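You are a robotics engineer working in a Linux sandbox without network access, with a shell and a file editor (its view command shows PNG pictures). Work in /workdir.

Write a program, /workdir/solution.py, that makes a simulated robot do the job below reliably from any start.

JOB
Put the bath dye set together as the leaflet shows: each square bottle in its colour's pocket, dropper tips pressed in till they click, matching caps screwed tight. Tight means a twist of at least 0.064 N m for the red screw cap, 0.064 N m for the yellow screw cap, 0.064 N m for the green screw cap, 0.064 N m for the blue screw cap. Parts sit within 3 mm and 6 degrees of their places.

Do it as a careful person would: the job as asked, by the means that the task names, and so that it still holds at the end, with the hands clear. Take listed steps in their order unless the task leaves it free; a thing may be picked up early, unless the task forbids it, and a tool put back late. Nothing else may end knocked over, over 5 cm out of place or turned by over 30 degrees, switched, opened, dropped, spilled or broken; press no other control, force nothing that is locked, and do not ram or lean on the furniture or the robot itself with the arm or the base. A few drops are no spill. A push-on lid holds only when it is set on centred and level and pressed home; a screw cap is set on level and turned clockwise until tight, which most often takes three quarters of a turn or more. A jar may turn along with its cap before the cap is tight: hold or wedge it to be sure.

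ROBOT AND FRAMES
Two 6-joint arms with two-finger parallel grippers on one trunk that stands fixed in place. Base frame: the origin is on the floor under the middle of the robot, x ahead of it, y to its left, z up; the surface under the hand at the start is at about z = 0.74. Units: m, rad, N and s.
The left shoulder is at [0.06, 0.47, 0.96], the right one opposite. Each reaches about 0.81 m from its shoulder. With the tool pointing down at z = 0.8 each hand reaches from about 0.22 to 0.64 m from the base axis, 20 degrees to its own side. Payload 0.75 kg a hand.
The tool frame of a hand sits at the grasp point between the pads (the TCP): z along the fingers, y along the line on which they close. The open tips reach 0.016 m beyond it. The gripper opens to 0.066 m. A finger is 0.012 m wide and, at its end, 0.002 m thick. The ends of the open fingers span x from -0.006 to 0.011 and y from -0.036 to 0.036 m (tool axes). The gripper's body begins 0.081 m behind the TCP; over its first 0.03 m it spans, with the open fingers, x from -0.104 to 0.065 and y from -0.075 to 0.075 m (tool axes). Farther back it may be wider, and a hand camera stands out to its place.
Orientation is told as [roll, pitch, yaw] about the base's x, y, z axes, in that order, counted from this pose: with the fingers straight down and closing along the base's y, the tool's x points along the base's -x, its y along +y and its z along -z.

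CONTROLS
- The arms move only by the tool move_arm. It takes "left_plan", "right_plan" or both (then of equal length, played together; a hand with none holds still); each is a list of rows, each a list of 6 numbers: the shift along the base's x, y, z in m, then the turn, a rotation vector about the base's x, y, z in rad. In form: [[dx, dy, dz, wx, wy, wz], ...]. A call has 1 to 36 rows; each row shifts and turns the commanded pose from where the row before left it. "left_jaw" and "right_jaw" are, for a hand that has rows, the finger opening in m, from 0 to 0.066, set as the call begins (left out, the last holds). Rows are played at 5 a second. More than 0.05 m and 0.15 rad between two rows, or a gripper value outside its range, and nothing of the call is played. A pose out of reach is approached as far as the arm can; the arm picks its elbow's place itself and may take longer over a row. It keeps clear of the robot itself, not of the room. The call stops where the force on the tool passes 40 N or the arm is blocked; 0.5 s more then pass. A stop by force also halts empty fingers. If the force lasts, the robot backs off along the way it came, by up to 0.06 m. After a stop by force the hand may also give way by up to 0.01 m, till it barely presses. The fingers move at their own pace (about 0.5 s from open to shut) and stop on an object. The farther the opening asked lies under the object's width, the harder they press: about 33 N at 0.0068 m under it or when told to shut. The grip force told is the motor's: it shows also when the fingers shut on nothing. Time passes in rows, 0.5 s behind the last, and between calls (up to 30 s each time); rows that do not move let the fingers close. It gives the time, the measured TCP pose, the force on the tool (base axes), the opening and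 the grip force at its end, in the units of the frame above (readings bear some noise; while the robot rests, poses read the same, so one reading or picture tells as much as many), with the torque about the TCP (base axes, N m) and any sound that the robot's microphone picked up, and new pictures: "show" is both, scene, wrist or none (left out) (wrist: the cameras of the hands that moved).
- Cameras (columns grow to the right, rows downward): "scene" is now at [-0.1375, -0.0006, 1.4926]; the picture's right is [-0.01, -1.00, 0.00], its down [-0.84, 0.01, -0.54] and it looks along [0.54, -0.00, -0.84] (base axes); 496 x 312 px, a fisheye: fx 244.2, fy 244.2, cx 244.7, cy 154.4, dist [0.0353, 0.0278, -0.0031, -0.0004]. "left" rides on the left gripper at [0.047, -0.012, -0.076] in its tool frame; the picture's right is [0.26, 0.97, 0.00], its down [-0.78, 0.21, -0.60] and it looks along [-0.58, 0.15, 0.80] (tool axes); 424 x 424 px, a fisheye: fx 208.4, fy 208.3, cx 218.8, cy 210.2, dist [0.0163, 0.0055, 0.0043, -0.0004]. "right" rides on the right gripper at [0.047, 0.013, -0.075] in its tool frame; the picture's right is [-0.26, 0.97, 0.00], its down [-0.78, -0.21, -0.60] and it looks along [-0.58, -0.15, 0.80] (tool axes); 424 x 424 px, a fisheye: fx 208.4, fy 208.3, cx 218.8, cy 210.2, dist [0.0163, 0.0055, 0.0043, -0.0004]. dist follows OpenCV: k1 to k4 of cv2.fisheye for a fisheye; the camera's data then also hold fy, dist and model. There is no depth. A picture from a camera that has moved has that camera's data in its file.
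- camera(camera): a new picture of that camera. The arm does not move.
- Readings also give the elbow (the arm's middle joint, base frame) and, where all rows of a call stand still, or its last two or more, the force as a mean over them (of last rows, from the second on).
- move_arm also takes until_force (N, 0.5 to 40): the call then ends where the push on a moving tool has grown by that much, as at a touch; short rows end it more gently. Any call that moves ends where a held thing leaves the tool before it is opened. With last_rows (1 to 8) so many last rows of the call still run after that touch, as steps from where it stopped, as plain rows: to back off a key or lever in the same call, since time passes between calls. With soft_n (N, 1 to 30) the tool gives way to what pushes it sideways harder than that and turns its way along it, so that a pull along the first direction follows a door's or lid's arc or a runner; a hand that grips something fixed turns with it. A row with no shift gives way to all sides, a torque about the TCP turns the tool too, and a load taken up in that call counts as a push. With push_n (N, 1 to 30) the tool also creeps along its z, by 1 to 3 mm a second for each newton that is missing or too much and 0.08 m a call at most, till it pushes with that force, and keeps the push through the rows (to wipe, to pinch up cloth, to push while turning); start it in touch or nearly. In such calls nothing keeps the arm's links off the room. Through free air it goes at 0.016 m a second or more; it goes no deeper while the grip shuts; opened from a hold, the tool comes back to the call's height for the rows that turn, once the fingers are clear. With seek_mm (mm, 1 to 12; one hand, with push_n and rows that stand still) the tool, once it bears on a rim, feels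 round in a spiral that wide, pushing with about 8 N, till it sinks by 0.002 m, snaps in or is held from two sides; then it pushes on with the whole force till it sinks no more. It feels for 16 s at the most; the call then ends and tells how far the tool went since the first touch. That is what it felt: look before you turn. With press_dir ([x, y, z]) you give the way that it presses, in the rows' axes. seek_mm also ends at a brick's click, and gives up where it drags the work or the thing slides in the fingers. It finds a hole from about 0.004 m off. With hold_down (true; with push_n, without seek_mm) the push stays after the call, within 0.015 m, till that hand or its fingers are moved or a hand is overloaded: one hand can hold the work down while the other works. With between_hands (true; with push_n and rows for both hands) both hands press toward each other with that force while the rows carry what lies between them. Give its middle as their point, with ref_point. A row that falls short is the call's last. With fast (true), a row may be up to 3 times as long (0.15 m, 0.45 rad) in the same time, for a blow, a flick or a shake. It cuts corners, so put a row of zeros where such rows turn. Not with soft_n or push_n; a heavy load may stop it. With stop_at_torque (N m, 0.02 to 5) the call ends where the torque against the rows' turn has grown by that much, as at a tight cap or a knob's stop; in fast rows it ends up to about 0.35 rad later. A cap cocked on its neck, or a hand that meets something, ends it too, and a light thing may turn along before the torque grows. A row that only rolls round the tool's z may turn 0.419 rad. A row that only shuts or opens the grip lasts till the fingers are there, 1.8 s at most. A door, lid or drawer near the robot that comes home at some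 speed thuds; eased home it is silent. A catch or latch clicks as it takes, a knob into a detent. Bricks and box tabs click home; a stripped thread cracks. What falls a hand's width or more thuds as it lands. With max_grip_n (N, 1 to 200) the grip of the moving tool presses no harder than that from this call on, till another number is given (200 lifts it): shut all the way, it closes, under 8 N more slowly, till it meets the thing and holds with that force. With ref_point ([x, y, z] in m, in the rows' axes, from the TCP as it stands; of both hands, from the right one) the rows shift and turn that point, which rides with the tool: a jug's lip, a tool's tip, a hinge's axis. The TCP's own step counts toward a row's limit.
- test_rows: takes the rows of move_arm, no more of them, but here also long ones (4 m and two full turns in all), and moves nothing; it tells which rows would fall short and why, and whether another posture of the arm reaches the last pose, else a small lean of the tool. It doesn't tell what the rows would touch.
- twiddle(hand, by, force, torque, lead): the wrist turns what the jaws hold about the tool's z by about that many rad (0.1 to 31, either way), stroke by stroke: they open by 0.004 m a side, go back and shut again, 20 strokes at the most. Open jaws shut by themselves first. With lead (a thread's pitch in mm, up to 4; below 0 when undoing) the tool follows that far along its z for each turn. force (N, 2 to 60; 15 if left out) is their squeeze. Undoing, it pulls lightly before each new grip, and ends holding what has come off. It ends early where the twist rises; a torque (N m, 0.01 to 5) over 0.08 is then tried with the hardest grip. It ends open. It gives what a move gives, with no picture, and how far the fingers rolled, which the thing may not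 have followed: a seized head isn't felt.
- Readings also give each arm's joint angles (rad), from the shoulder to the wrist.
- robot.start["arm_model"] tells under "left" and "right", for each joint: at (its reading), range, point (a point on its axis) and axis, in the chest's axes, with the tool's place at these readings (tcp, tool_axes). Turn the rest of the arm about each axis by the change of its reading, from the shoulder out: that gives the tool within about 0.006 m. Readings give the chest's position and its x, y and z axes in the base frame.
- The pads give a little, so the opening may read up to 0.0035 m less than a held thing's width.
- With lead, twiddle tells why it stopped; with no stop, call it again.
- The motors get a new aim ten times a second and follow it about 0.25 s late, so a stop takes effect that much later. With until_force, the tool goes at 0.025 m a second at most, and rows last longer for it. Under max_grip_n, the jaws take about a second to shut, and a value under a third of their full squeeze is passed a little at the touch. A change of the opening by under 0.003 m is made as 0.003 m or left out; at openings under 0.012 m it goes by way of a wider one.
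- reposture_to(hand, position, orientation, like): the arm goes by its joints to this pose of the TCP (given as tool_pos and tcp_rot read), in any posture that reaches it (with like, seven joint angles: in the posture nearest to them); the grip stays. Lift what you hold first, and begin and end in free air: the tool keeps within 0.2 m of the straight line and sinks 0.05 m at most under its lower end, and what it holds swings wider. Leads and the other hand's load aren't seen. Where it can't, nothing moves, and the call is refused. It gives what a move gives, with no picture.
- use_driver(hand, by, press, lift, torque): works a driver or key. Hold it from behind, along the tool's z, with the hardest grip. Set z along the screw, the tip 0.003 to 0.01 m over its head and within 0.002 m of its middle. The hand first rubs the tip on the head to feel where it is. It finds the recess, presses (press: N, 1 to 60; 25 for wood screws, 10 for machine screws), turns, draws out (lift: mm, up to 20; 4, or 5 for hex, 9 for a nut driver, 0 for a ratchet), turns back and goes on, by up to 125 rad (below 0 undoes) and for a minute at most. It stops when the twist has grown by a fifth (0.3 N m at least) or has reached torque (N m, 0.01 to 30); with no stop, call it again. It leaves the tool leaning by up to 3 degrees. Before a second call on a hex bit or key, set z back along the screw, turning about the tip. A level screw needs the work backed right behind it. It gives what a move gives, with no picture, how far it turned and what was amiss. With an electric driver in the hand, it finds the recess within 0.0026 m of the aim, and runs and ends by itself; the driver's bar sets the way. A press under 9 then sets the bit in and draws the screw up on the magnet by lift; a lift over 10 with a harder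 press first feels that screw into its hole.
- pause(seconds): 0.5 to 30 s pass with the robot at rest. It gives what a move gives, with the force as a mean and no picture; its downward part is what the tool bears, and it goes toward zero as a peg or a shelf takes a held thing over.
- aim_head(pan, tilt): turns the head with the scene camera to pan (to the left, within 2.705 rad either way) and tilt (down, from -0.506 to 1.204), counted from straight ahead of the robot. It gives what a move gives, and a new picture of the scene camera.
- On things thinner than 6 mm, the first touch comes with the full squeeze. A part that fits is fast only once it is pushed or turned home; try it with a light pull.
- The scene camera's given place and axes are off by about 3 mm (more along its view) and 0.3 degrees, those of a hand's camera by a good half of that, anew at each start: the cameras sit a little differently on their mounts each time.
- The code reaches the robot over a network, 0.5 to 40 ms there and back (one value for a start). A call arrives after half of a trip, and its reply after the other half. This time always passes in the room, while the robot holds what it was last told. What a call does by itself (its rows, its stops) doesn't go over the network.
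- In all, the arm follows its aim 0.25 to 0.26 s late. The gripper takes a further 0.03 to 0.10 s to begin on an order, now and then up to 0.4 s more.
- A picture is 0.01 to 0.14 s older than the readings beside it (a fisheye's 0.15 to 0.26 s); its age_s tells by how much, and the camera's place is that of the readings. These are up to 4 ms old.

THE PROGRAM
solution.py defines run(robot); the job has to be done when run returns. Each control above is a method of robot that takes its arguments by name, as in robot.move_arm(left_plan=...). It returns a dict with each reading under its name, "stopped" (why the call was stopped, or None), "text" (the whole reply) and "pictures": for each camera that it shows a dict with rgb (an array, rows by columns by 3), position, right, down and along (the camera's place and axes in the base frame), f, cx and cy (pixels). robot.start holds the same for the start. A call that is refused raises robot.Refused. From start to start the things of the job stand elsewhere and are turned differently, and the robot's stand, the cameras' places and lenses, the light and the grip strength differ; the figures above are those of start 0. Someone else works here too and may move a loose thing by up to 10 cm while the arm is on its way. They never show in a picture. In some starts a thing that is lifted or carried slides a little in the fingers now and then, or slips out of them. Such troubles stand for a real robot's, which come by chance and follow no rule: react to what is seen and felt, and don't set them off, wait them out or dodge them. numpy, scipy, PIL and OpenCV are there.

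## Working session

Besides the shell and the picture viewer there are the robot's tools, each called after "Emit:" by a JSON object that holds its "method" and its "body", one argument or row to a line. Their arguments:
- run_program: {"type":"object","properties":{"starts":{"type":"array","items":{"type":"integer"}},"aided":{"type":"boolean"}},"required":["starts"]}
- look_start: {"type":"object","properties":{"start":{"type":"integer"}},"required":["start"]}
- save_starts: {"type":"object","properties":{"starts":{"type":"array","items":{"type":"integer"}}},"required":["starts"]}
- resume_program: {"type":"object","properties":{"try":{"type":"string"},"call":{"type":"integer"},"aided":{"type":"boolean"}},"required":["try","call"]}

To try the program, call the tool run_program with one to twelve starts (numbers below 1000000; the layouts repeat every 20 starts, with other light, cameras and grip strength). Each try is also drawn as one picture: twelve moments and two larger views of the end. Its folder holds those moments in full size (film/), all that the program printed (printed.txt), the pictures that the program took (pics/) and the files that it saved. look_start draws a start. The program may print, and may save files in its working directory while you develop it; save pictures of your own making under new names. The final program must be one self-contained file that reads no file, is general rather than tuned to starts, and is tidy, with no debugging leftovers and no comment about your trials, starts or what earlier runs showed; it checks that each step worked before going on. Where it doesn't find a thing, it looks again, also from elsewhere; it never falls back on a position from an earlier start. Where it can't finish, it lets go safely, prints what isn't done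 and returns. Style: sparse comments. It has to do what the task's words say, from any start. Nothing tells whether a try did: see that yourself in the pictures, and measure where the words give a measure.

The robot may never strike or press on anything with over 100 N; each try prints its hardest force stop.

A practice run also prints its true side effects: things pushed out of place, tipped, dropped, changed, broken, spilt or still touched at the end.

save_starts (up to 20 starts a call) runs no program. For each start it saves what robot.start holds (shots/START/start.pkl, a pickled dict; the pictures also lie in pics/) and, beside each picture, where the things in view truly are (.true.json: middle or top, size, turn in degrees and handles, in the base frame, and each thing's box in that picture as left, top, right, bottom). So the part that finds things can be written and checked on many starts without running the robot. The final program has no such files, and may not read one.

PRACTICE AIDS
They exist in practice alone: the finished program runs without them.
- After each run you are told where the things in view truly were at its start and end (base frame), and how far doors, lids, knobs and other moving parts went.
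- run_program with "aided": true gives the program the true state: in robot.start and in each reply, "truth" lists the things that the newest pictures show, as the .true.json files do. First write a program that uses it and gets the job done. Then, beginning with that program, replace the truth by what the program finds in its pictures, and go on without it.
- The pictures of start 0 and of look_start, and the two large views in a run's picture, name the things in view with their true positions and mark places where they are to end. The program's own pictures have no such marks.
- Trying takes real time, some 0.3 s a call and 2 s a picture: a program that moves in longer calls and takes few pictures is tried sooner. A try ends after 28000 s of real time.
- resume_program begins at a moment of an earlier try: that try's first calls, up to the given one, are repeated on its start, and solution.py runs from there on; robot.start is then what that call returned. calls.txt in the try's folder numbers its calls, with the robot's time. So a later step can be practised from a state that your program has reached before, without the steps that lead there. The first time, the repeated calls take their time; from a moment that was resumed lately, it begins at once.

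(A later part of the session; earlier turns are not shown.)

```bash
cd /workdir && cat src/a_geom.py src/b_edges.py src/c_fingers.py src/c_round.py src/c_stand.py src/c_types.py
```

```text
"""Assembles the bath dye set: bottles into their pockets, dropper tips pressed in, caps screwed on."""
import itertools
from functools import cached_property

import cv2
import numpy as np
from scipy.spatial.transform import Rotation

UP = np.array([0.0, 0.0, 1.0])
DOWNWARD = np.diag([-1.0, 1.0, -1.0])
TABLE = 0.74
HUES = {"red": (355, 24, 0.33), "yellow": (45, 22, 0.3), "green": (135, 45, 0.2), "blue": (228, 38, 0.17)}  # hue, width, saturation


def turn(w):
    return cv2.Rodrigues(np.asarray(w, float))[0]


def turn_of(R):
    return Rotation.from_matrix(R).as_rotvec()


def yawed(angle):
    return turn([0.0, 0.0, angle])


def yaw_of(R):
    return float(np.arctan2(R[1, 0], R[0, 0]))


def wrap(angle, period=2 * np.pi):
    return (angle + period / 2) % period - period / 2


def norm(v):
    return float(np.linalg.norm(v))


def ramp(value, zero, one):
    return np.clip((value - zero) / (one - zero), 0, 1)


def unit(v):
    return v / (np.linalg.norm(v, axis=-1, keepdims=True) + 1e-12)


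class Pose:
    def __init__(self, p, R=None):
        self.p = np.array(p, float)
        self.R = np.eye(3) if R is None else np.array(R, float)

    def __call__(self, points):
        return np.asarray(points, float) @ self.R.T + self.p

    def __matmul__(self, other):
        return Pose(self(other.p), self.R @ other.R)

    def inv(self):
        return Pose(-self.R.T @ self.p, self.R.T)

    def moved(self, shift, spin=(0, 0, 0)):
        return Pose(self.p + shift, turn(spin) @ self.R)

    def to(self, other):
        return np.r_[other.p - self.p, turn_of(other.R @ self.R.T)]

    def raised(self, height):
        return Pose(self.p + height * UP, self.R)


def squared_up(M):
    u, _, v = np.linalg.svd(np.asarray(M, float))
    return u @ v


class View:
    """A fisheye picture and the pose of its camera."""

    def __init__(self, picture):
        self.rgb = np.asarray(picture["rgb"], np.float32)
        self.f = np.array([picture["f"], picture.get("fy", picture["f"])])
        self.centre = np.array([picture["cx"], picture["cy"]])
        self.k = np.asarray(picture.get("dist", np.zeros(4)), float)
        axes = np.array([picture["right"], picture["down"], picture["along"]]).T
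        self.cam = Pose(picture["position"], squared_up(axes))
        self.free = np.ones(self.rgb.shape[:2], np.float32)
        self.tool = None

    def bend(self, t):
        s = t * t
        return t * (1 + s * (self.k[0] + s * (self.k[1] + s * (self.k[2] + s * self.k[3]))))

    def project(self, points):
        c = (np.asarray(points) - self.cam.p) @ self.cam.R
        r = np.hypot(c[..., 0], c[..., 1]) + 1e-12
        angle = np.minimum(np.arctan2(r, c[..., 2]), 1.6)
        return c[..., :2] * (self.bend(angle) / r)[..., None] * self.f + self.centre

    def rays(self, pixels):
        m = (np.asarray(pixels, float) - self.centre) / self.f
        d = np.hypot(m[..., 0], m[..., 1]) + 1e-12
        grid = np.linspace(0, 1.6, 400)
        t = np.interp(d, self.bend(grid), grid)
        return np.concatenate([m * (np.sin(t) / d)[..., None], np.cos(t)[..., None]], -1) @ self.cam.R.T

    def on_level(self, pixels, z):
        r = self.rays(pixels)
        return self.cam.p + r * ((z - self.cam.p[2]) / r[..., 2])[..., None]

    def read(self, pixels, image=None):
        q = np.asarray(pixels, np.float32)
        image = self.rgb if image is None else image
        grid = q.reshape(1, -1, 2) if q.ndim != 3 else q
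        out = cv2.remap(image, grid[..., 0], grid[..., 1], cv2.INTER_LINEAR)
        return out.reshape(q.shape[:-1] + image.shape[2:])

    def sample(self, points, image=None):
        return self.read(self.project(points), image)

    def hide(self, points):
        """Marks the pixels within the points' outline as showing nothing of use."""
        cv2.fillConvexPoly(self.free, cv2.convexHull(np.round(self.project(points)).astype(np.int32)), 0)

    @cached_property
    def smooth(self):
        return cv2.GaussianBlur(self.rgb, (0, 0), 0.8)

    @cached_property
    def grain(self):
        """The direction across the edges as a doubled angle, of length 1 where they are strong."""
        gx, gy = [cv2.Sobel(self.smooth, cv2.CV_32F, *order) / 8 for order in ((1, 0), (0, 1))]
        xx, xy, yy = (gx * gx).mean(2), (gx * gy).mean(2), (gy * gy).mean(2)
        return np.stack([xx - yy, 2 * xy], -1) / (xx + yy + 2.5 ** 2)[..., None]

    @cached_property
    def likeness(self):
        """How much each pixel looks like each of the colours, like white, and dimmer than something near it."""
        hue, _, top = np.moveaxis(cv2.cvtColor(self.smooth, cv2.COLOR_RGB2HSV), -1, 0)
        saturation = (top - self.smooth.min(-1)) / (top + 10)
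        out = {colour: ramp(saturation, 0.55 * full, full) * ramp(np.abs(wrap(hue - middle, 360)), width + 6, width - 4)
               for colour, (middle, width, full) in HUES.items()}
        low = self.smooth.min(-1)
        dim = ramp(low / (cv2.dilate(low, np.ones((21, 21), np.uint8)) + 1), 0.85, 0.7)
        return {**out, "white": ramp(saturation, 0.45, 0.28) * ramp(top, 55, 105), "dim": dim}


def level_grid(centre, half, step, yaw=0.0):
    """World points of a horizontal raster; columns run along the yawed x, rows along the yawed y."""
    x, y = np.meshgrid(*[np.arange(-round(h / step), round(h / step) + 1) * step for h in half])
    return Pose(centre, yawed(yaw))(np.stack([x, y, 0 * x], -1))



def box(x, y, z, spacing=0.012):
    """Points that fill a box, given its extent along each axis."""
    axes = [np.linspace(low, high, int((high - low) / spacing) + 2) for low, high in (x, y, z)]
    return np.stack(np.meshgrid(*axes), -1).reshape(-1, 3)

BLOWN_OUT = 243


class Edges:
    """Samples on a thing's edges: point, tangent, outward normal, and the colour step expected outward."""

    def __init__(self, point, tangent, normal, step, group=0):
        self.point, self.tangent, self.normal = point, tangent, normal
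        self.step = np.broadcast_to(np.asarray(step, float), point.shape).copy()
        self.group = np.broadcast_to(group, len(point)).copy()

    def fields(self):
        return self.point, self.tangent, self.normal, self.step, self.group

    def __add__(self, other):
        return Edges(*[np.concatenate(pair) for pair in zip(self.fields(), other.fields())])

    def __getitem__(self, keep):
        return Edges(*[f[keep] for f in self.fields()])

    def __len__(self):
        return len(self.point)


def joined(parts):
    return sum(parts[1:], parts[0])


def line(a, b, normal, step, group=0, spacing=0.003):
    a, b = np.array(a, float), np.array(b, float)
    t = np.linspace(0, 1, max(2, int(norm(b - a) / spacing) + 1))[:, None]
    ones = np.ones_like(t)
    return Edges(a + t * (b - a), ones * unit(b - a), ones * np.array(normal, float), step, group)


def rectangle(centre, size, step, group=0, spacing=0.003, trim=0.003):
    sides = []
    for axis in (0, 1):
        along = np.eye(3)[1 - axis] * (size[1 - axis] / 2 - trim)
        for normal in (np.eye(3)[axis], -np.eye(3)[axis]):
            middle = np.array(centre) + normal * size[axis] / 2
            sides.append(line(middle - along, middle + along, normal, step, group, spacing))
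    return joined(sides)


def circle(radius, z, step, group=0, count=48):
    a = np.arange(count) * 2 * np.pi / count
    normal = np.stack([np.cos(a), np.sin(a), 0 * a], 1)
    return Edges(normal * radius + z * UP, np.cross(UP, normal), normal, step, group)


def find_edges(view, edges, pose, reach, bias):
    """Looks across each projected sample for the expected step; gives its pixel, direction and strength."""
    at = view.project(pose(edges.point))
    along = unit(view.project(pose(edges.point + 1e-4 * edges.tangent)) - at)
    across = along[:, ::-1] * [-1, 1]
    outward = view.project(pose(edges.point + 1e-4 * edges.normal)) - at
    across *= np.sign((outward * across).sum(1))[:, None]
    at = at + across * bias[edges.group, None]
    s = np.arange(-reach - 1, reach + 1.01, 0.5)
    track = at[:, None] + across[:, None] * s[:, None]
    profile = sum(view.read(track + k * along[:, None]) for k in (-1, 0, 1)) / 3
    change = (profile[:, 3:] - profile[:, :-3]) / 1.5
    slope = (change * edges.step[:, None]).sum(2)
    unsigned = ~edges.step.any(1)
    slope[unsigned] = np.linalg.norm(change[unsigned], axis=2) / np.sqrt(3)
    s = (s[3:] + s[:-3]) / 2
    k = np.argmax((slope * np.exp(-0.5 * (s / (reach + 0.5)) ** 2))[:, 1:-1], 1) + 1
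    i = np.arange(len(at))
    a, b, c = slope[i, k - 1], slope[i, k], slope[i, k + 1]
    offset = s[k] + 0.25 * np.clip((a - c) / np.minimum(a - 2 * b + c, -1e-6), -2, 2)
    found = at + across * offset[:, None]
    seen = (np.minimum(view.read(at, view.free), view.read(found, view.free)) > 0.9) & (profile.min((1, 2)) < BLOWN_OUT)
    return found, across, np.where((b >= a) & (b >= c), b, 0) * seen, seen


def agreement(view, edges, pose, shifts):
    """How well the picture's edges run along the thing's, for each shift of its pose: 1 at best."""
    if len(shifts) > 1000:
        return np.concatenate([agreement(view, edges, pose, shifts[i:i + 1000]) for i in range(0, len(shifts), 1000)])
    points = pose(edges.point)
    x, y = unit(view.project(pose(edges.point + 1e-4 * edges.tangent)) - view.project(points)).T
    pixels = view.project(points + shifts[:, None])
    free = view.read(pixels, view.free)
    agree = (view.read(pixels, view.grain) * np.stack([y * y - x * x, -2 * x * y], 1)).sum(2)
    return (agree * free).sum(1) / np.maximum(free.sum(1), 0.6 * len(edges))


def information(sigma):
    return np.diag(1 / np.asarray(sigma, float) ** 2)


def loosened(info, sigma):
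    return np.linalg.inv(np.linalg.inv(info + 1e-3 * np.eye(6)) + np.diag(np.asarray(sigma, float) ** 2))


class Fit:
    """A pose found in a picture; info is what that picture tells of it, known includes the prior."""

    def __init__(self, pose, info, known, hits, seen):
        self.pose, self.info, self.known, self.hits, self.seen = pose, info, known, hits, seen
        self.share = hits / max(seen, 1)


def fit_edges(view, model, prior, known, reaches, floor=5.0, start=None, blur=0.45, glare=0.25):
    """Refines a pose so that the edges of model(eye), eye being the camera in the thing's frame, meet the picture's.

    known is the prior's information on shifts along, then turns about, the thing's own axes.
    Each group of edges may lie a little outward or inward, as blur and glare make it.
    """
    pose, bias = start or prior, np.zeros(4)
    weight = np.diag(np.r_[np.zeros(6), np.full(4, 1 / glare ** 2)])
    weight[:6, :6] = known
    for reach in reaches:
        edges = model(pose.inv()(view.cam.p))
        found, across, strength, seen = find_edges(view, edges, pose, reach, bias)
        use = strength > floor
        if use.sum() < 6:
            return Fit(prior, np.zeros((6, 6)), known, 0, int(seen.sum()))
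        point, found, across = edges.point[use], found[use], across[use]
        groups = np.eye(4)[edges.group[use]]
        scale = max(blur, reach / 4)
        for _ in range(3):
            def miss(x):
                return ((view.project((pose @ Pose(x[:3], turn(x[3:])))(point)) - found) * across).sum(1)
            r = miss(np.zeros(6))
            J = np.column_stack([(miss(1e-5 * e) - r) / 1e-5 for e in np.eye(6)] + [groups])
            r = r + groups @ bias
            w = 1 / (1 + (r / scale) ** 2) ** 2 / (2 * scale) ** 2
            away = prior.inv() @ pose
            H = J.T @ (J * w[:, None]) + weight
            x = -np.linalg.solve(H, J.T @ (w * r) + weight @ np.r_[away.p, turn_of(away.R), bias])
            pose, bias = pose @ Pose(x[:3], turn(x[3:6])), bias + x[6:]
    total = np.linalg.inv(np.linalg.inv(H)[:6, :6])
    return Fit(pose, total - known, total, int((np.abs(r) < 1.8 * blur).sum()), int(seen.sum()))


FINGER_END, PAD = 0.016, 0.01
FINGER_SECTIONS = np.array([  # z, x from, x to, y from, y to, in mm from the middle of the pad's plane
    [17, -2.5, 9.5, -0.7, 3.2], [-35, -21, 19.5, 3.5, 25], [-43, -23, 26, 4, 29], [-56, -29, 29, 2, 29], [-74, -29, 24, 2, 26]])


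def finger_edges(gap):
    """The outlines of both fingers, in the tool's frame."""
    parts = []
    for side in (-1, 1):
        for a, b, normal in (((-2.6, 0.33, 12.7), (-22.6, 5.8, -43.4), (0, -1, 0)),
                             ((0.4, 0.0, 16.0), (6.2, 0.0, 16.0), (0, -1, 0)),
                             ((9.0, 3.76, 12.5), (17.1, 20.7, -27.5), (1, 0.3, 0))):
            a, b = (np.array([a, b]) / 1000 + [0, gap / 2, 0]) * [1, side, 1]
            parts.append(line(a, b, np.array(normal) * [1, side, 1], (0.7, 0.15, 0.15), spacing=0.002))
    return joined(parts)


def finger_sections(gap, side):
    """Points round one finger at many heights, in the tool's frame."""
    levels = np.linspace(FINGER_SECTIONS[0, 0], FINGER_SECTIONS[-1, 0], 19)
    x0, x1, y0, y1 = [np.interp(-levels, -FINGER_SECTIONS[:, 0], c) for c in FINGER_SECTIONS[:, 1:].T]
    return np.stack([np.stack([x0 + t * (x1 - x0), side * (y + 500 * gap), levels], -1)
                     for t in (0, 0.33, 0.67, 1) for y in (y0, y1)], 1) / 1000


def past_fingers(view):
    """A mask of the pixels that show the room rather than the gripper or the lens's dark rim."""
    rows, cols = np.indices(view.rgb.shape[:2])
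    free = (np.hypot(cols - view.centre[0], rows - view.centre[1]) < 1.1 * view.f[0]) & (rows < 0.86 * len(rows))
    free = free.astype(np.uint8)
    for side in (-1, 1):
        pixels = np.round(view.project(view.tool(finger_sections(view.gap, side)))).astype(np.int32)
        for pair in zip(pixels, pixels[1:]):
            cv2.fillConvexPoly(free, cv2.convexHull(np.concatenate(pair)), 0)
    return cv2.erode(free, np.ones((3, 3), np.uint8)).astype(np.float32)


class Turned:
    """A solid of revolution, given by its profile: (radius, height) in mm, from the bottom up."""

    def __init__(self, profile):
        self.profile = np.array(profile, float) / 1000
        r, z = self.profile.T
        self.normals = unit(np.stack([np.diff(z), -np.diff(r)], 1))

    def radius(self, z):
        r, heights = self.profile.T
        return np.interp(z, heights + 1e-7 * np.arange(len(r)), r, left=-1, right=-1)

    def hides(self, points, eye):
        track = points[:, None] + unit(eye - points)[:, None] * np.arange(0.0008, 0.06, 0.0008)[:, None]
        return (np.hypot(track[..., 0], track[..., 1]) < self.radius(track[..., 2]) - 0.00005).any(1)

    def outline(self, eye, step=(0, 0, 0), spacing=0.001, group=0):
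        """Its silhouette, including the places where it stands out against itself."""
        away, bearing = np.hypot(*eye[:2]), np.arctan2(eye[1], eye[0])
        parts = []
        for i, (r, z) in enumerate(self.profile[1:-1]):
            below, above = self.normals[i], self.normals[i + 1]
            if below[0] * above[1] - below[1] * above[0] > 0:
                ring = circle(r, z, step, group, max(8, int(2 * np.pi * r / spacing)))
                sight = eye - ring.point
                facing = np.stack([(sight * ring.normal).sum(1), sight[:, 2]], 1) @ np.array([below, above]).T > 0
                ring.normal = ring.normal * (below + above)[0] + UP * (below + above)[1]
                parts.append(ring[facing[:, 0] != facing[:, 1]])
        for a, b, (nr, nz) in zip(self.profile, self.profile[1:], self.normals):
            cosine = (nr * a[0] + nz * (a[1] - eye[2])) / (nr * away + 1e-12)
            if abs(cosine) < 0.98 and norm(b - a) > 2 * spacing:
                for angle in bearing + np.array([1, -1]) * np.arccos(cosine):
                    out = np.array([np.cos(angle), np.sin(angle), 0])
                    ends = [out * r + z * UP for r, z in (a + (b - a) * t for t in (0.08, 0.92))]
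                    parts.append(line(*ends, out * nr + nz * UP, step, group, spacing))
        edges = joined(parts)
        return edges[~self.hides(edges.point, eye)]

    def ring(self, eye, radius, z, step=(0, 0, 0), group=1, spacing=0.001):
        edges = circle(radius / 1000, z / 1000, step, group, max(8, int(2 * np.pi * radius / 1000 / spacing)))
        return edges[~self.hides(edges.point, eye)]

    def inside(self, heights):
        return np.vstack([circle(0.6 * self.radius(z / 1000), z / 1000, 0, count=6).point for z in heights])

    def hull(self):
        return np.vstack([circle(r + 0.001, z, 0, count=12).point for r, z in self.profile])

COLOURS = ("red", "yellow", "green", "blue")
STAND_TOP = TABLE + 0.034
POCKET_PITCH = 0.062
POCKET_Y = 0.0075
LABEL_Y = -0.0277
LABEL_RGB = ((235, 70, 80), (240, 230, 90), (70, 195, 105), (60, 105, 215))
LABEL_STEP = ((0, 0.5, 0.5), (0, 0, 1), (1, 0, 0), (1, 0, 0))
GREY = np.full(3, 1 / 3)


def pocket_centre(k):
    return np.array([(k - 1.5) * POCKET_PITCH, POCKET_Y, 0.0])


def stand_edges(eye):
    """The stand's pockets, labels and outline. Where a side shows, the outline runs along its foot, where the red begins."""
    outline = rectangle((0, 0, -0.0005), (0.2594, 0.0837), (0, -0.5, -0.5), 0)
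    beyond = ((eye - outline.point) * outline.normal).sum(1)
    outline.point[beyond > 0, 2] = TABLE + 0.0005 - STAND_TOP
    outline.step[beyond > -0.003], outline.group[beyond > -0.003] = (0.9, -0.5, -0.5), 3
    parts = [outline]
    for k in range(4):
        parts.append(rectangle(pocket_centre(k) - 0.001 * UP, (0.0354, 0.0354), GREY, 1))
        parts.append(rectangle(((k - 1.5) * POCKET_PITCH, LABEL_Y, 0.0003), (0.0457, 0.0198), LABEL_STEP[k], 2))
    return joined(parts)


def stand_template(step, parts, eye):
    """The stand's top, with the parts in it drawn as they lean over it when seen from eye."""
    fine, corner = step / 3, np.array([round(0.13 / step * 3), round(0.042 / step * 3)])
    g = level_grid((0, 0, 0), (0.13, 0.042), fine)
    image = np.full(g.shape, 235, np.float32)
    for k in range(4):
        dx = np.abs(g[..., 0] - (k - 1.5) * POCKET_PITCH)
        image[(dx < 0.0177) & (np.abs(g[..., 1] - POCKET_Y) < 0.0177)] = 125
        image[(dx < 0.023) & (np.abs(g[..., 1] - LABEL_Y) < 0.01)] = LABEL_RGB[k]
    for part in parts:
        points = part.in_stand()
        points = (points - points[:, 2:] * eye / eye[2])[:, :2]
        paint = np.array(LABEL_RGB[part.pocket]) * part.dyed + part.pale
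        cv2.fillConvexPoly(image, cv2.convexHull(np.round(points / fine + corner).astype(np.int32)), paint.tolist())
    size = (2 * round(0.13 / step) + 1, 2 * round(0.042 / step) + 1)
    return cv2.GaussianBlur(cv2.resize(image, size, interpolation=cv2.INTER_AREA), (0, 0), 0.8)


def tints(rgb):
    """Brightness and two colour differences, little affected by the light's strength."""
    r, g, b = np.moveaxis(np.log(rgb + 25), -1, 0)
    return np.stack([0.7 * np.log(rgb.min(-1) + 25), r - g, 0.5 * (r + g) - b], -1).astype(np.float32)


def match_stand(view, centre, half, yaws, parts=(), step=0.003):
    """The best match of the stand's top within a square about centre: (score, pose)."""
    best, centre = (-1.0, None), np.r_[centre[:2], STAND_TOP]
    for yaw in yaws:
        template = tints(stand_template(step, parts, (view.cam.p - centre) @ yawed(yaw)))
        grid = level_grid(centre, (half + 0.13, half + 0.042), step, yaw)
        image = tints(cv2.GaussianBlur(view.sample(grid), (0, 0), 0.6))
        free = view.sample(grid, view.free) > 0.5
        if free.sum() < template.size / 6:
            continue
        image[~free] = image[free].mean(0)
        _, score, _, (col, row) = cv2.minMaxLoc(cv2.matchTemplate(image, template, cv2.TM_CCOEFF_NORMED))
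        if score > best[0]:
            best = (score, Pose(grid[row + template.shape[0] // 2, col + template.shape[1] // 2], yawed(yaw)))
    return best


def find_stand(view, parts):
    """The pose of the stand, with these parts in it, in a picture of the whole table; None where it isn't seen."""
    score, pose = match_stand(view, (0.38, 0.05), 0.3, np.radians(np.arange(-180, 180, 6)), parts)
    if score < 0.45:
        return None
    for part in parts:
        view.hide(pose(part.in_stand()))
    fit = fit_edges(view, stand_edges, pose, information([0.01, 0.01, 0.001, 0.01, 0.01, 0.1]), (2, 1.5, 1))
    return Pose((*fit.pose.p[:2], STAND_TOP), yawed(yaw_of(fit.pose.R))) if fit.share > 0.5 else None


class Part:
    """A loose part, upright along its frame's z.

    grips: where its frame lies along the tool's x and z, and its width there. clear, entry and seat: how high its
    frame is over the stand's top when it passes over what is there, when it begins to go in, and when it is home.
    """
    yaws = (0.0,)

    def __init__(self, colour):
        self.colour, self.pocket = colour, COLOURS.index(colour)
        self.name = f"{colour} {self.sort}"
        self.pose = self.last_seen = None

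    def edges(self, eye):
        return self.solid.outline(eye)

    def hull(self):
        return self.solid.hull()

    def in_stand(self):
        """Points round what shows of the part when it is home, in the stand's frame."""
        return np.maximum(pocket_centre(self.pocket) + self.seat * UP + self.hull(), (-1, -1, 0))


class Bottle(Part):
    sort, sure = "bottle", 0.52
    dyed, pale = 0.5, 40
    solid = Turned([(0, 61), (12.75, 61), (12.75, 63), (9.75, 63), (9.75, 76), (0, 76)])
    yaws = np.radians(np.arange(0, 90, 10))
    bottom, waist, top, radius = 0.0, 0.064, 0.076, 0.02
    grips, opening = [(0.0034, 0.0585, 0.034)], 0.052
    clear, entry, seat = 0.008, 0.0, -0.024

    def edges(self, eye):
        dye = np.array(LABEL_RGB[self.pocket], float)
        square = rectangle((0, 0, 0.0535), (0.0308, 0.0308), -unit(dye - dye.mean()), 2, 0.001)
        outline, mouth = self.solid.outline(eye), [self.solid.ring(eye, radius, 76) for radius in (6.5, 9.75)]
        return outline[outline.point[:, 2] < 0.0759] + joined(mouth) + square[~self.solid.hides(square.point, eye)]

    def patches(self, eye):
        dye = circle(0.0142, 0.0535, 0, count=16).point
        return {"white": circle(0.0081, 0.076, 0, count=8).point, self.colour: dye[~self.solid.hides(dye, eye)]}

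    def hull(self):
        return np.vstack([self.solid.hull(), box((-0.018, 0.018), (-0.018, 0.018), (0, 0.061), 0.04)])


class Tip(Part):
    sort, sure = "dropper tip", 0.58
    dyed, pale = 0.0, 200
    solid = Turned([(0, -10.8), (5.5, -10.8), (6.5, -8), (6.5, 0), (9.6, 0), (9.6, 1.2), (6.1, 1.2), (6.1, 10.7), (1.9, 21.9), (0, 21.9)])
    bottom, waist, top, radius = -0.0108, 0.014, 0.022, 0.01
    grips, opening = [(0.0034, 0.0195, 0.0122)], 0.032
    clear, entry, seat = 0.063, 0.063, 0.0548

    def __init__(self, colour):
        super().__init__(colour)
        self.name = f"dropper tip of the {colour} bottle"

    def edges(self, eye):
        outline = self.solid.outline(eye)
        return outline[outline.point[:, 2] < 0.0218] + self.solid.ring(eye, 1.9, 21.9)

    def patches(self, eye):
        return {"white": self.solid.inside((0.6, 6, 14)), "dim": self.solid.ring(eye, 13, 0, spacing=0.005).point}


class Cap(Part):
    sort, sure = "cap", 0.45
    dyed, pale = 0.7, 0
    solid = Turned([(0, 0), (13.9, 0), (13.9, 18.5), (10.4, 22), (10.0, 39.5), (8.7, 41), (0, 41)])
    bottom, waist, top, radius = 0.0, 0.022, 0.041, 0.014
    grips, opening = [(0.001, 0.027, 0.0278), (0.001, 0.044, 0.0235)], 0.044
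    clear, entry, seat, tight = 0.077, 0.057, 0.0445, 0.0385
    regrip, width, turned = Pose((0.001, 0, 0.025), DOWNWARD), 0.0278, 0.0

    def patches(self, eye):
        return {self.colour: self.solid.inside((5, 15, 28, 38))}


def rate(view, part, pose, shifts):
    """How well the picture shows the part at pose, for each of the shifts: 0 to 1."""
    eye = pose.inv()(view.cam.p)
    score = np.ones(len(shifts))
    for colour, points in part.patches(eye).items():
        pixels = view.project(pose(points) + shifts[:, None])
        free = view.read(pixels, view.free)
        score *= ramp((view.read(pixels, view.likeness[colour]) * free).sum(1) / (free.sum(1) + 1), 0.1, 0.6)
    likely, spins = score > 0.2, np.zeros(len(shifts))
    score[~likely] = 0
    if likely.any():
        spun = [pose @ Pose((0, 0, 0), yawed(spin)) for spin in part.yaws]
        matches = [agreement(view, part.edges(p.inv()(view.cam.p))[::2], p, shifts[likely]) for p in spun]
        score[likely] *= np.max(matches, 0)
        spins[likely] = np.take(part.yaws, np.argmax(matches, 0))
    return score, spins


def scan(view, part, centre, half):
    """The places about centre, and at its height, where the part seems to stand: (score, pose), best first."""
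    found, tile = [], min(half, 0.02)
    for middle in level_grid(centre, (half - tile, half - tile), 2 * tile).reshape(-1, 3):
        sight = middle + part.top * UP - view.cam.p
        if sight @ view.cam.R[:, 2] < 0.4 * norm(sight) or -sight[2] < 0.5 * norm(sight):
            continue
        shifts = level_grid((0, 0, 0), (tile, tile), 1.3 * norm(sight) / view.f[0]).reshape(-1, 3)
        score, spins = rate(view, part, Pose(middle), shifts)
        best = np.argmax(score)
        if score[best] > 0.3:
            found.append((float(score[best]), Pose(middle + shifts[best], yawed(spins[best]))))
    kept = []
    for score, pose in sorted(found, key=lambda item: -item[0]):
        if all(norm(pose.p - other.p) > 0.025 for _, other in kept):
            kept.append((score, pose))
    return kept
```

```bash
cd /workdir && cat src/d_arm.py src/e_room.py src/f_workplace.py
```

```text
JOINTS = [0, 1, 3, 4, 5, 6]
FINE = [1, 3, 4, 5]
STIFFNESS = np.array([100.0, 320.0, 300.0, 20.0, 85.0, 12.0])
STRAIGHTEST = 0.42
OPEN = 0.066
STILL = [0.0] * 6


class Setback(Exception):
    """A step did not go as planned; it may be tried again."""


class Unfinished(Exception):
    """The job can't be carried on."""


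def hand(point, yaw=0.0):
    """The tool at point with its fingers straight down."""
    return Pose(point, yawed(yaw) @ DOWNWARD)


class Chain:
    """Kinematics of one arm, from the robot's arm model."""

    def __init__(self, model, chest):
        self.rest = np.array(model["at"])[JOINTS]
        self.limits = np.array(model["range"])[JOINTS]
        self.points = chest(np.array(model["point"])[JOINTS])
        self.axes = unit(np.array(model["axis"])[JOINTS] @ chest.R.T)
        self.tool = chest @ Pose(model["tcp"], squared_up(np.array(model["tool_axes"]).T))
        self.shoulder = self.points[1]

    def solve(self, q):
        link, axes, points = Pose((0, 0, 0)), [], []
        for axis, point, angle in zip(self.axes, self.points, q - self.rest):
            axes.append(link.R @ axis)
            points.append(link(point))
            R = turn(axis * angle)
            link = link @ Pose(point - R @ point, R)
        tool = link @ self.tool
        return tool, np.vstack([np.cross(axes, tool.p - np.array(points)).T, np.array(axes).T])

    def forward(self, q):
        return self.solve(q)[0]

    def inverse(self, pose, q):
        q = np.array(q, float)
        for _ in range(25):
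            tool, J = self.solve(q)
            miss = tool.to(pose)
            if np.abs(miss).max() < 1e-6:
                break
            step = np.linalg.solve(J.T @ J + 1e-7 * np.eye(6), J.T @ miss)
            q += step * min(1.0, 0.25 / np.abs(step).max())
            q[2] = max(q[2], 0.26)
        return q


class Arm:
    """One arm, commanded in true poses: it allows for the joints' offsets and for their friction.

    A moving joint rests at aim + sag - play * direction; sag and play are learnt from each free move.
    """

    def __init__(self, robot, side):
        self.robot, self.side = robot, side
        self.sign = 1 if side == "left" else -1
        start = robot.start
        chest = Pose(start["chest position"], squared_up(np.array(start["chest axes"]).T))
        self.chain = Chain(start["arm_model"][side], chest)
        self.offsets, self.matched = np.zeros(6), False
        self.slack = np.column_stack([[0, 0.023, 0.007, 0, -0.001, 0], [0.003, 0.018, 0.007, 0.0035, 0.004, 0.003]])
        self.slack_cov = np.array([np.diag([(0.4 * play) ** 2, (0.25 * play) ** 2]) for play in self.slack[:, 1]])
        self.heard = ""
        self.take(start)
        self.aim, self.aim_q, self.in_step = self.read_pose, self.q.copy(), False
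        self.mount = self.read_pose.inv() @ View(start["pictures"][side]).cam
        self.load = self.held = self.width = None

    def take(self, reply):
        self.reply = reply
        R = Rotation.from_euler("xyz", reply[self.side + "_tcp_rot"]).as_matrix() @ DOWNWARD
        self.read_pose = Pose(reply[self.side + "_tool_pos"], R)
        self.q = self.chain.inverse(self.read_pose, np.array(reply[self.side + "_joint angles"])[JOINTS])
        self.gap = reply[self.side + "_finger_gap"]
        self.push, self.twist = reply[self.side + "_force"][2], reply[self.side + "_moment"][2]
        self.heard += reply.get("text", "").partition("heard:")[2].partition("\n")[0]

    @property
    def pose(self):
        return self.chain.forward(self.q + self.offsets)

    @property
    def windup(self):
        """The clockwise twist that the wrist exerts, by how far it trails its aim: steadier than the reading, but with an offset."""
        return STIFFNESS[5] * self.sign * (self.q[5] - self.aim_q[5])

    def empty(self):
        return self.gap < 0.002

    def grips(self):
        return self.width - 0.0035 < self.gap < self.width + 0.0015

    def check_hold(self):
        """Makes sure of the load. One that has slid on to its narrower part is reckoned with there from now on."""
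        if self.empty():
            raise Setback(f"the {self.load.name} has slipped out")
        if not self.grips():
            slide = max(0.002, self.load.waist - self.held.inv()(FINGER_END * UP)[2])
            self.held, self.width = self.held @ Pose(-slide * UP), self.gap + 0.001
            raise Setback(f"the {self.load.name} has slid in the fingers")

    def joints_for(self, pose, near):
        return self.chain.inverse(pose, near + self.offsets) - self.offsets

    def posture(self, pose):
        """The joint angles for pose, or None where it is out of reach."""
        x, y, _ = pose.p - self.chain.shoulder
        q = np.array([-self.sign * np.arctan2(y, x), 0.5, 1.3, 0.0, 1.35, 0.0])
        q[5] = -self.sign * turn_of(self.chain.forward(q).R.T @ pose.R)[2]
        q = self.joints_for(pose, q)
        q[5] = wrap(q[5])
        low, high = self.chain.limits.T
        fits = q[2] > STRAIGHTEST and (q > low + 0.08).all() and (q < high - 0.08).all()
        return q if fits and norm(self.chain.forward(q + self.offsets).to(pose)) < 1e-4 else None

    def outward(self, point):
        return unit((point - self.chain.shoulder) * [1, 1, 0])

    def distance(self, point):
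        return norm((point - self.chain.shoulder)[:2])

    def drawn_in(self, pose):
        """The pose, brought toward the shoulder as far as is needed to reach it."""
        for back in np.arange(0, 0.1, 0.004):
            if self.posture(pose.moved(-back * self.outward(pose.p))) is not None:
                return pose.moved(-back * self.outward(pose.p))
        return pose

    def admits(self, goal):
        """Whether the robot's own body leaves room for the tool at goal, and a little lower."""
        aims, q = [self.aim], self.q
        for pose in self.route([goal.raised(0.1), goal.raised(-0.006)], 0.05)[::-1][::2][::-1]:
            q = self.joints_for(pose, q)
            aims.append(self.chain.forward(q))
        rows = [a.to(b).tolist() for a, b in zip(aims, aims[1:])]
        return "body" not in self.robot.test_rows(**{self.side + "_plan": rows})["text"]

    def learn(self, before, direction):
        travel = np.abs(self.q - before).max()
        for j in range(6):
            self.slack_cov[j, 0, 0] += 0.001 ** 2 + (0.03 * travel) ** 2
            if direction[j]:
                h = np.array([1.0, -direction[j]])
                spread = self.slack_cov[j] @ h
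                gain = spread / (h @ spread + 0.0015 ** 2 + (0.03 * travel) ** 2)
                self.slack[j] += gain * (self.q[j] - self.aim_q[j] - h @ self.slack[j])
                self.slack_cov[j] -= np.outer(gain, spread)

    def send(self, aims, jaw=None, still=0, **options):
        """Plays the joint aims as rows, split where they are too long for one."""
        rows = []
        for q in aims:
            aim = self.chain.forward(q)
            step = self.aim.to(aim)
            count = int(max(norm(step[:3]) / 0.048, norm(step[3:]) / 0.145)) + 1
            rows += [(step / count).tolist()] * count
            self.aim, self.aim_q = aim, q
        rows = (rows + [STILL] * still) or [STILL]
        if jaw is not None:
            options[self.side + "_jaw"] = float(np.clip(jaw, 0, OPEN))
        for i in range(0, len(rows), 36):
            self.take(self.robot.move_arm(**{self.side + "_plan": rows[i:i + 36]}, **options))
            if self.reply["stopped"] or "out of reach" in self.reply["text"]:
                self.aim, self.aim_q, self.in_step = self.read_pose, self.q.copy(), False
                raise Setback(f"the {self.side} arm was stopped: {self.reply['stopped'] or 'it cannot get there'}")

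    def reposture(self, pose):
        """Goes to pose by the joints, after which the commanded pose is known exactly."""
        q = self.posture(pose)
        aim = self.chain.forward(q)
        angles = Rotation.from_matrix(aim.R @ DOWNWARD).as_euler("xyz")
        self.take(self.robot.reposture_to(hand=self.side, position=aim.p.tolist(), orientation=angles.tolist(),
                                          like=np.insert(q, 2, 0).tolist()))
        self.aim, self.aim_q, self.in_step = aim, q, True

    def follow(self, poses, **options):
        """Goes through the poses in free air."""
        sag, play = self.slack.T
        q, aim, aims, direction = self.q, self.aim_q, [], np.zeros(6)
        for pose in poses:
            goal = self.joints_for(pose, q)
            moving = np.abs(goal - q) > 0.0006
            direction = np.where(moving, np.sign(goal - q), direction)
            taut = np.where(moving, q - sag + play * direction, aim)
            if not aims and np.abs(taut - aim).max() > 0.01 and np.abs(goal - q).max() > 0.01:
                aims.append(taut)
            aim = np.where(moving, goal - sag + play * direction, aim)
            q = np.where(moving, goal, q)
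            aims.append(aim)
        before = self.q
        self.send(aims, **options)
        self.learn(before, direction)

    def bear(self, poses, push=0.0, **options):
        """Goes through the poses in touch with something: yielding to it, or pushing down with that many newtons."""
        q, aims, lead = self.q, [], np.sign(push) * self.slack[:, 1] * np.eye(6)[1] - self.slack[:, 0]
        for pose in poses:
            q = self.joints_for(pose, q)
            aims.append(q + lead - push * self.chain.solve(q)[1][2] / STIFFNESS)
        self.send(aims, **options)

    def route(self, goals, step=0.03):
        """Poses along straight lines through the goals; the wrist rolls the way that its range allows."""
        poses, here, start = [], self.pose, self.q
        for goal in goals:
            end = self.posture(goal)
            way = here.to(goal)
            long_way = end is not None and abs(end[5] - start[5]) > 1.5
            count = int(max(norm(way[:3]) / step, (abs(end[5] - start[5]) if long_way else norm(way[3:])) / 0.13)) + 1
            for t in np.arange(1, count + 1) / count:
                pose = here.moved(way[:3] * t, way[3:] * t)
                poses.append(Pose(pose.p, self.chain.forward(start + t * (end - start) + self.offsets).R) if long_way else pose)
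            here, start = goal, start if end is None else end
        return poses

    def move(self, *goals, step=0.03, **options):
        self.follow(self.route(goals, step), **options)

    def settle(self, goal, within=0.0006, tries=6):
        for _ in range(tries):
            miss = self.pose.to(goal)
            if norm(miss[:2]) < within and abs(miss[2]) < 2 * within and norm(miss[3:]) < 0.012:
                return
            self.move(goal, step=0.006)

    def drag(self, goal):
        """Goes to goal against a steady resistance, aiming beyond it by what the joints give way."""
        lead, slack = np.zeros(3), self.slack.copy()
        for attempt in range(6):
            miss = (goal.p - self.pose.p) * [1, 1, 0]
            if norm(miss) < 0.002:
                return
            lead += 0.8 * miss * min(1.0, 0.008 / norm(miss)) * (attempt > 0)
            self.move(goal.moved(lead), step=0.005)
            self.slack = slack.copy()

    def lower(self, goal, force):
        """Sinks toward goal till it is there or bears on something with that force; gives the height that is left.

        The shoulder does the sinking, while the wrist, which has little friction, keeps the lowest point on its line.
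        """
        foot, (sag, play) = self.held(self.load.bottom * UP) if self.load else PAD * UP, self.slack.T
        aim, free, left = self.q - sag, 2.0, np.inf
        shoulder = max(self.aim_q[1], aim[1] + play[1])
        for step in [0.001] + [0.003] * 20:
            tool, J = self.chain.solve(self.q + self.offsets)
            miss = goal(foot) - tool(foot)
            sunk, left = left + miss[2], -miss[2]
            if left < 0.001 or (sunk < 1 and self.push > free + force + (8.0 if sunk > 0.0015 else 0.0)):
                break
            if 0.002 < sunk < 1:
                free = min(self.push, 5.0)
            rates = np.vstack([J[:3] + np.cross(J[3:].T, tool.R @ foot).T, J[5]])[:, FINE]
            change = np.zeros(6)
            change[FINE] = np.linalg.solve(rates, [*miss[:2], -min(left, step), tool.to(goal)[5]])
            shoulder += change[1]
            wrist = self.q + change - sag + play * np.clip(change / 0.001, -1, 1)
            self.send([np.r_[aim[0], shoulder, aim[2], wrist[3:]]])
        return left

    def relax(self):
        """Takes the push off the tool and leaves it where it is."""
        self.send([self.q - self.slack[:, 0]])

    def shut(self, force=200):
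        self.send([], jaw=0, still=4 if force > 50 else 7, max_grip_n=force)

    def open(self, width):
        self.send([], jaw=width, still=2)

    def look(self):
        self.take(self.robot.pause(seconds=0.5))
        view = View(self.robot.camera(camera=self.side)["pictures"][self.side])
        view.q, view.gap, view.tool = self.q, self.gap, self.pose
        view.cam = view.tool @ self.mount
        view.free = past_fingers(view)
        return view

    def fit_mount(self, views):
        """Refines the camera's place on the gripper from the open fingers, which stay dark in all the views."""
        view = View({**self.robot.start["pictures"][self.side], "rgb": np.max([v.rgb for v in views], 0)})
        view.cam, edges = self.mount, finger_edges(views[0].gap)
        shifts = box(*[(-0.007, 0.007)] * 3, 0.0008)
        start = Pose(shifts[np.argmax(agreement(view, edges, Pose((0, 0, 0)), shifts))])
        fit = fit_edges(view, lambda _: edges, Pose((0, 0, 0)), information([0.003] * 3 + [0.002] * 3), (3, 2, 2), start=start)
        if fit.share > 0.6:
            self.mount = fit.pose.inv() @ self.mount

    def calibrate(self, sightings, stand):
        """The joint offsets that make all sightings of the level stand agree, its pose then, and the misfit."""
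        spread = np.array([0.015, 0.015, 0.015, 0.06, 0.06, 0.06, 0.004, 0.004, 0.001, 0.012])
        whiten = [np.linalg.cholesky(loosened(info, [3e-4] * 3 + [4e-3] * 3)).T for _, _, info in sightings]

        def miss(x):
            place = stand.moved(x[6:9], x[9] * UP).inv()
            gaps = [place @ self.chain.forward(q + x[:6]) @ self.mount @ seen for q, seen, _ in sightings]
            return np.concatenate([x / spread] + [w @ np.r_[d.p, turn_of(d.R)] for w, d in zip(whiten, gaps)])

        x = np.zeros(10)
        for _ in range(4):
            r = miss(x)
            J = np.column_stack([(miss(x + 1e-6 * e) - r) / 1e-6 for e in np.eye(10)])
            x -= np.linalg.lstsq(J, r, rcond=None)[0]
        return x[:6], stand.moved(x[6:9], x[9] * UP), float(np.abs(miss(x)).max())


GRIPPER_BODY = np.vstack([box((-0.025, 0.03), (-0.075, 0.075), (-0.1, -0.076)), box((-0.118, -0.04), (-0.025, 0.025), (-0.137, -0.095)),
                          box((0.03, 0.066), (-0.025, 0.025), (-0.092, -0.072)), box((-0.04, 0.04), (-0.04, 0.04), (-0.215, -0.1), 0.03)])


def gripper_points(gap):
    return np.vstack([GRIPPER_BODY, finger_sections(gap, 1).reshape(-1, 3), finger_sections(gap, -1).reshape(-1, 3)])


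class Leaflet:
    """The standing leaflet. Its frame lies at the right end of its foot, x toward its back and y along it."""
    width, height, lean = 0.42, 0.265, 0.555
    yaws = (0.0,)

    def __init__(self, view, stand):
        shifts = level_grid((0.45, 0.25, TABLE), (0.25, 0.4), 0.004).reshape(-1, 3)
        score, _ = rate(view, self, Pose((0.45, 0.25, TABLE)), shifts - (0.45, 0.25, TABLE))
        if score.max() > 0.52:
            self.pose = fit_edges(view, self.edges, Pose(shifts[np.argmax(score)]), information([0.005, 0.005, 1e-4, 1e-3, 1e-3, 0.05]), (2, 1.5)).pose
        else:
            self.pose = Pose((stand.p[0] - 0.04, stand.p[1] + 0.14, TABLE))

    def face(self, y, z):
        return np.stack(np.broadcast_arrays(self.lean * np.array(z), y, z), -1)

    def edges(self, _):
        foot, ridge = self.face((0, 0.2), 0), self.face((0, 0.2), self.height)
        return joined([line(*foot, (-1, 0, 0), 0, spacing=0.008), line(*ridge, UP, 0, spacing=0.008),
                       line(foot[0], ridge[0], (0, -1, 0), 0, spacing=0.008), line(foot[0], (0.19, 0, 0), (0, -1, 0), 0, spacing=0.006)])

    def patches(self, _):
        return {"white": self.face(0.008, np.linspace(0.01, 0.25, 7)), "dim": self.face(np.linspace(0.03, 0.12, 7), 0.06),
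                "red": np.array([(-0.012, y, 0) for y in (-0.01, 0.01, 0.03, 0.05)])}

    def clearance(self, points):
        x, y, z = self.pose.inv()(points).T
        face = (self.lean * z - x) / np.hypot(1, self.lean)
        return np.max([face, x - 0.2, -y, y - self.width, z - self.height], 0).min()


def part_clearance(part, pose, points):
    x, y, z = (points - pose.p).T
    return np.maximum(np.hypot(x, y) - part.radius, z - part.top).min()


def stand_clearance(stand, points):
    x, y, z = stand.inv()(points).T
    return np.max([np.abs(x) - 0.13, np.abs(y) - 0.042, z], 0)


def bare_table(view, grid):
    """Which points of a raster on the table show its red top, or can't be seen."""
    return (view.sample(grid, view.likeness["red"]) > 0.5) | (view.sample(grid, view.free) < 0.5)


CRUISE = 0.9
REACH, ROOM = 0.578, 0.01
HEAD_AIMS = ((0.15, 0.95), (-0.3, 0.95), (0.55, 0.95), (0.15, 0.7))
STUDY = ((0.15, 0.0), (0.12, 0.5), (0.12, -0.7), (0.095, 0.0), (0.13, 0.25), (0.11, -0.35), (0.14, -0.15))


class Workplace:
    """The arms, and what they know of the things round them."""

    def __init__(self, robot):
        self.robot = robot
        self.arms = [Arm(robot, "left"), Arm(robot, "right")]
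        self.parts = [sort(colour) for sort in (Bottle, Tip, Cap) for colour in COLOURS]
        self.fitted, self.tight, self.off_centre, self.head_shift = [], [], np.zeros((4, 3)), np.zeros(3)
        self.head = self.scene = self.stand = self.first_stand = self.stand_home = self.leaflet = None
        self.setbacks = 0

    def socket(self, part, height, yaw=0.0):
        return self.stand @ Pose(pocket_centre(part.pocket) + self.off_centre[part.pocket] + height * UP, yawed(yaw))

    def nearest(self, point):
        return min(self.arms, key=lambda arm: arm.distance(point))

    def beyond_reach(self, point):
        return self.nearest(point).distance(point) - REACH

    def standing(self):
        """The parts whose places are known, with their poses."""
        loads = [arm.load for arm in self.arms]
        return [(part, self.socket(part, part.seat) if part in self.fitted else part.pose)
                for part in self.parts if part not in loads and (part in self.fitted or part.pose)]

    def clearance(self, arm, poses, gap, target=None):
        """The least room between the gripper, at any of the poses, and the things round it, but for the target."""
        points = np.vstack([pose(gripper_points(gap)) for pose in poses])
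        room = [self.leaflet.clearance(points)] if self.leaflet else [1.0]
        if arm.load and self.leaflet:
            room.append(self.leaflet.clearance(np.vstack([(pose @ arm.held)(arm.load.hull()) for pose in poses])))
        low = points[points[:, 2] < 0.87]
        if len(low) and self.stand:
            room.append(stand_clearance(self.stand, low).min() + 0.004)
            room += [part_clearance(part, pose, low) + 0.004 for part, pose in self.standing()
                     if target is None or norm((pose.p - target)[:2]) > 0.012]
        return min(room)

    def roomiest(self, arm, choices, gap, target=None, leeway=0.007):
        """Of several choices, each a list of poses, the first that is in reach and has room enough, else the roomiest.

        After repeated setbacks a later one is taken, so as not to fail the same way again.
        """
        best, most, skip = None, 0.0, self.setbacks // 2
        for poses in choices:
            if any(arm.posture(pose) is None for pose in poses):
                continue
            room, last = self.clearance(arm, poses, gap, target), poses[-1]
            near_body = last.p[0] < 0.3 or arm.distance(last.p) < 0.22
            if room > most and (not near_body or arm.admits(last.moved((-leeway, 0, 0)))):
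                best, most, skip = poses, min(room, ROOM), skip - (room > ROOM)
                if skip < 0:
                    break
        return best

    def travel(self, arm, goal, jaw=None):
        """Rises, crosses over to the goal by the roomiest way, and comes down to it."""
        here, gap, best = arm.pose, max(arm.gap, jaw or 0), (-1.0, None)
        way = here.to(goal)
        if norm(way[:2]) < 0.06 and norm(way[3:]) < 0.25 and not arm.load and here.p[2] > goal.p[2] - 0.01:
            return arm.move(goal, jaw=jaw)
        low = CRUISE + (0.028 if arm.load else 0.0)
        for height, back in ((low, 0), (low, 0.01), (CRUISE + 0.05, 0), (CRUISE + 0.05, 0.06)):
            ends = [arm.drawn_in(pose.raised(max(0, height - pose.p[2]))) for pose in (here, goal)]
            drawn_back = [Pose(np.r_[min(here.p[0], goal.p[0]) - back, end.p[1:]], end.R) for end in ends if back]
            route = arm.route([ends[0], *drawn_back, ends[1]])
            room = self.clearance(arm, [pose for pose in route if pose.p[2] > CRUISE - 0.01], gap)
            if room > best[0] + 0.002:
                best = (room, route)
            if room > 0.01:
                break
        arm.follow(best[1], jaw=jaw)
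        if arm.load:
            arm.check_hold()
        if norm(best[1][-1].to(goal)) > 0.001:
            arm.move(goal)

    def park(self, arm):
        rest = hand((0.22, 0.4 * arm.sign, 0.98))
        if not arm.in_step:
            if arm.pose.p[2] < 0.95:
                arm.move(arm.drawn_in(arm.pose.raised(0.95 - arm.pose.p[2])))
            arm.reposture(rest)
        elif norm(arm.pose.to(rest)) > 0.05:
            self.travel(arm, rest)

    def make_way(self, arm):
        for other in self.arms:
            if other is not arm:
                self.park(other)

    def survey_scene(self):
        """Finds the stand and the leaflet with the head's camera; tells whether the stand has moved."""
        for arm in self.arms:
            self.park(arm)
        for aim in HEAD_AIMS:
            if aim != self.head:
                self.robot.aim_head(pan=aim[0], tilt=aim[1])
                self.robot.pause(seconds=0.5)
                self.head = aim
            view = View(self.robot.camera(camera="scene")["pictures"]["scene"])
            view.cam = view.cam.moved(self.head_shift)
            stand = find_stand(view, self.fitted)
            if stand:
                moved = not self.scene or norm(stand.to(self.scene.stand) * [1, 1, 1, 0, 0, 0.1]) > 0.004
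                self.scene, view.stand, self.stand = view, stand, stand
                self.leaflet = self.leaflet or Leaflet(view, stand)
                return moved
        raise Setback("the stand is nowhere to be seen")

    def viewpoint(self, arm, target, distance, yaw):
        """A pose from which the camera sees target beyond the fingertips; the tool leans as far as it must to get there."""
        axis = np.cross(arm.outward(target), UP)
        choices = []
        for lean in np.arange(0, 0.8, 0.1):
            for spin in (0, -0.3, 0.3, -0.6):
                R = turn(lean * axis) @ yawed(yaw + spin) @ DOWNWARD
                pose = Pose(target - R @ [0.032, 0, distance], R)
                choices.append([pose, pose.moved(0.005 * arm.outward(target))])
        best = self.roomiest(arm, choices, OPEN)
        return best and best[0]

    def calibrate(self, arm):
        """Looks at the stand from several sides to learn the arm's true poses; gives the stand's, if that came out well."""
        self.make_way(arm)
        stand, views, sightings = self.scene.stand, [], []
        facing = wrap(yaw_of(stand.R) + np.pi / 2, np.pi)
        for distance, yaw in STUDY:
            pose = self.viewpoint(arm, stand.p, distance, facing + yaw * arm.sign)
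            if not pose:
                continue
            self.travel(arm, pose, jaw=OPEN)
            view, guess = arm.look(), stand
            views.append(view)
            arm.fit_mount(views)
            if not sightings:
                guess = match_stand(view, stand.p, 0.05, yaw_of(stand.R) + np.radians(np.arange(-9, 10, 3)))[1] or stand
            fit = fit_edges(view, stand_edges, guess, information([0.02] * 3 + [0.1] * 3), (10, 8, 6, 4, 3, 2, 2), glare=1.5)
            if fit.share > 0.5 and fit.hits > 120:
                sighting = (view.q, view.cam.inv() @ fit.pose, fit.info)
                offsets, agreed, misfit = arm.calibrate(sightings + [sighting], self.scene.stand)
                if misfit < 4.5:
                    arm.offsets, stand = offsets, agreed
                    sightings.append(sighting)
            if len(sightings) == 4 or len(views) - len(sightings) > 2:
                break
        return stand if len(sightings) == 4 or len(sightings) == len(views) == 3 else None

    def prepare(self, arm):
        """Matches the arm with its camera and with the head's; that counts only if the stand has kept still meanwhile."""
        if not self.scene:
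            self.survey_scene()
            self.first_stand = self.stand
        stand = self.calibrate(arm)
        if not self.survey_scene() and stand:
            shift = (stand.p - self.stand.p) * [0.65, 0.65, 0]
            self.head_shift += shift
            self.scene.cam, self.stand = self.scene.cam.moved(shift), self.stand.moved(shift)
            self.scene.stand, arm.matched = self.stand, True
```

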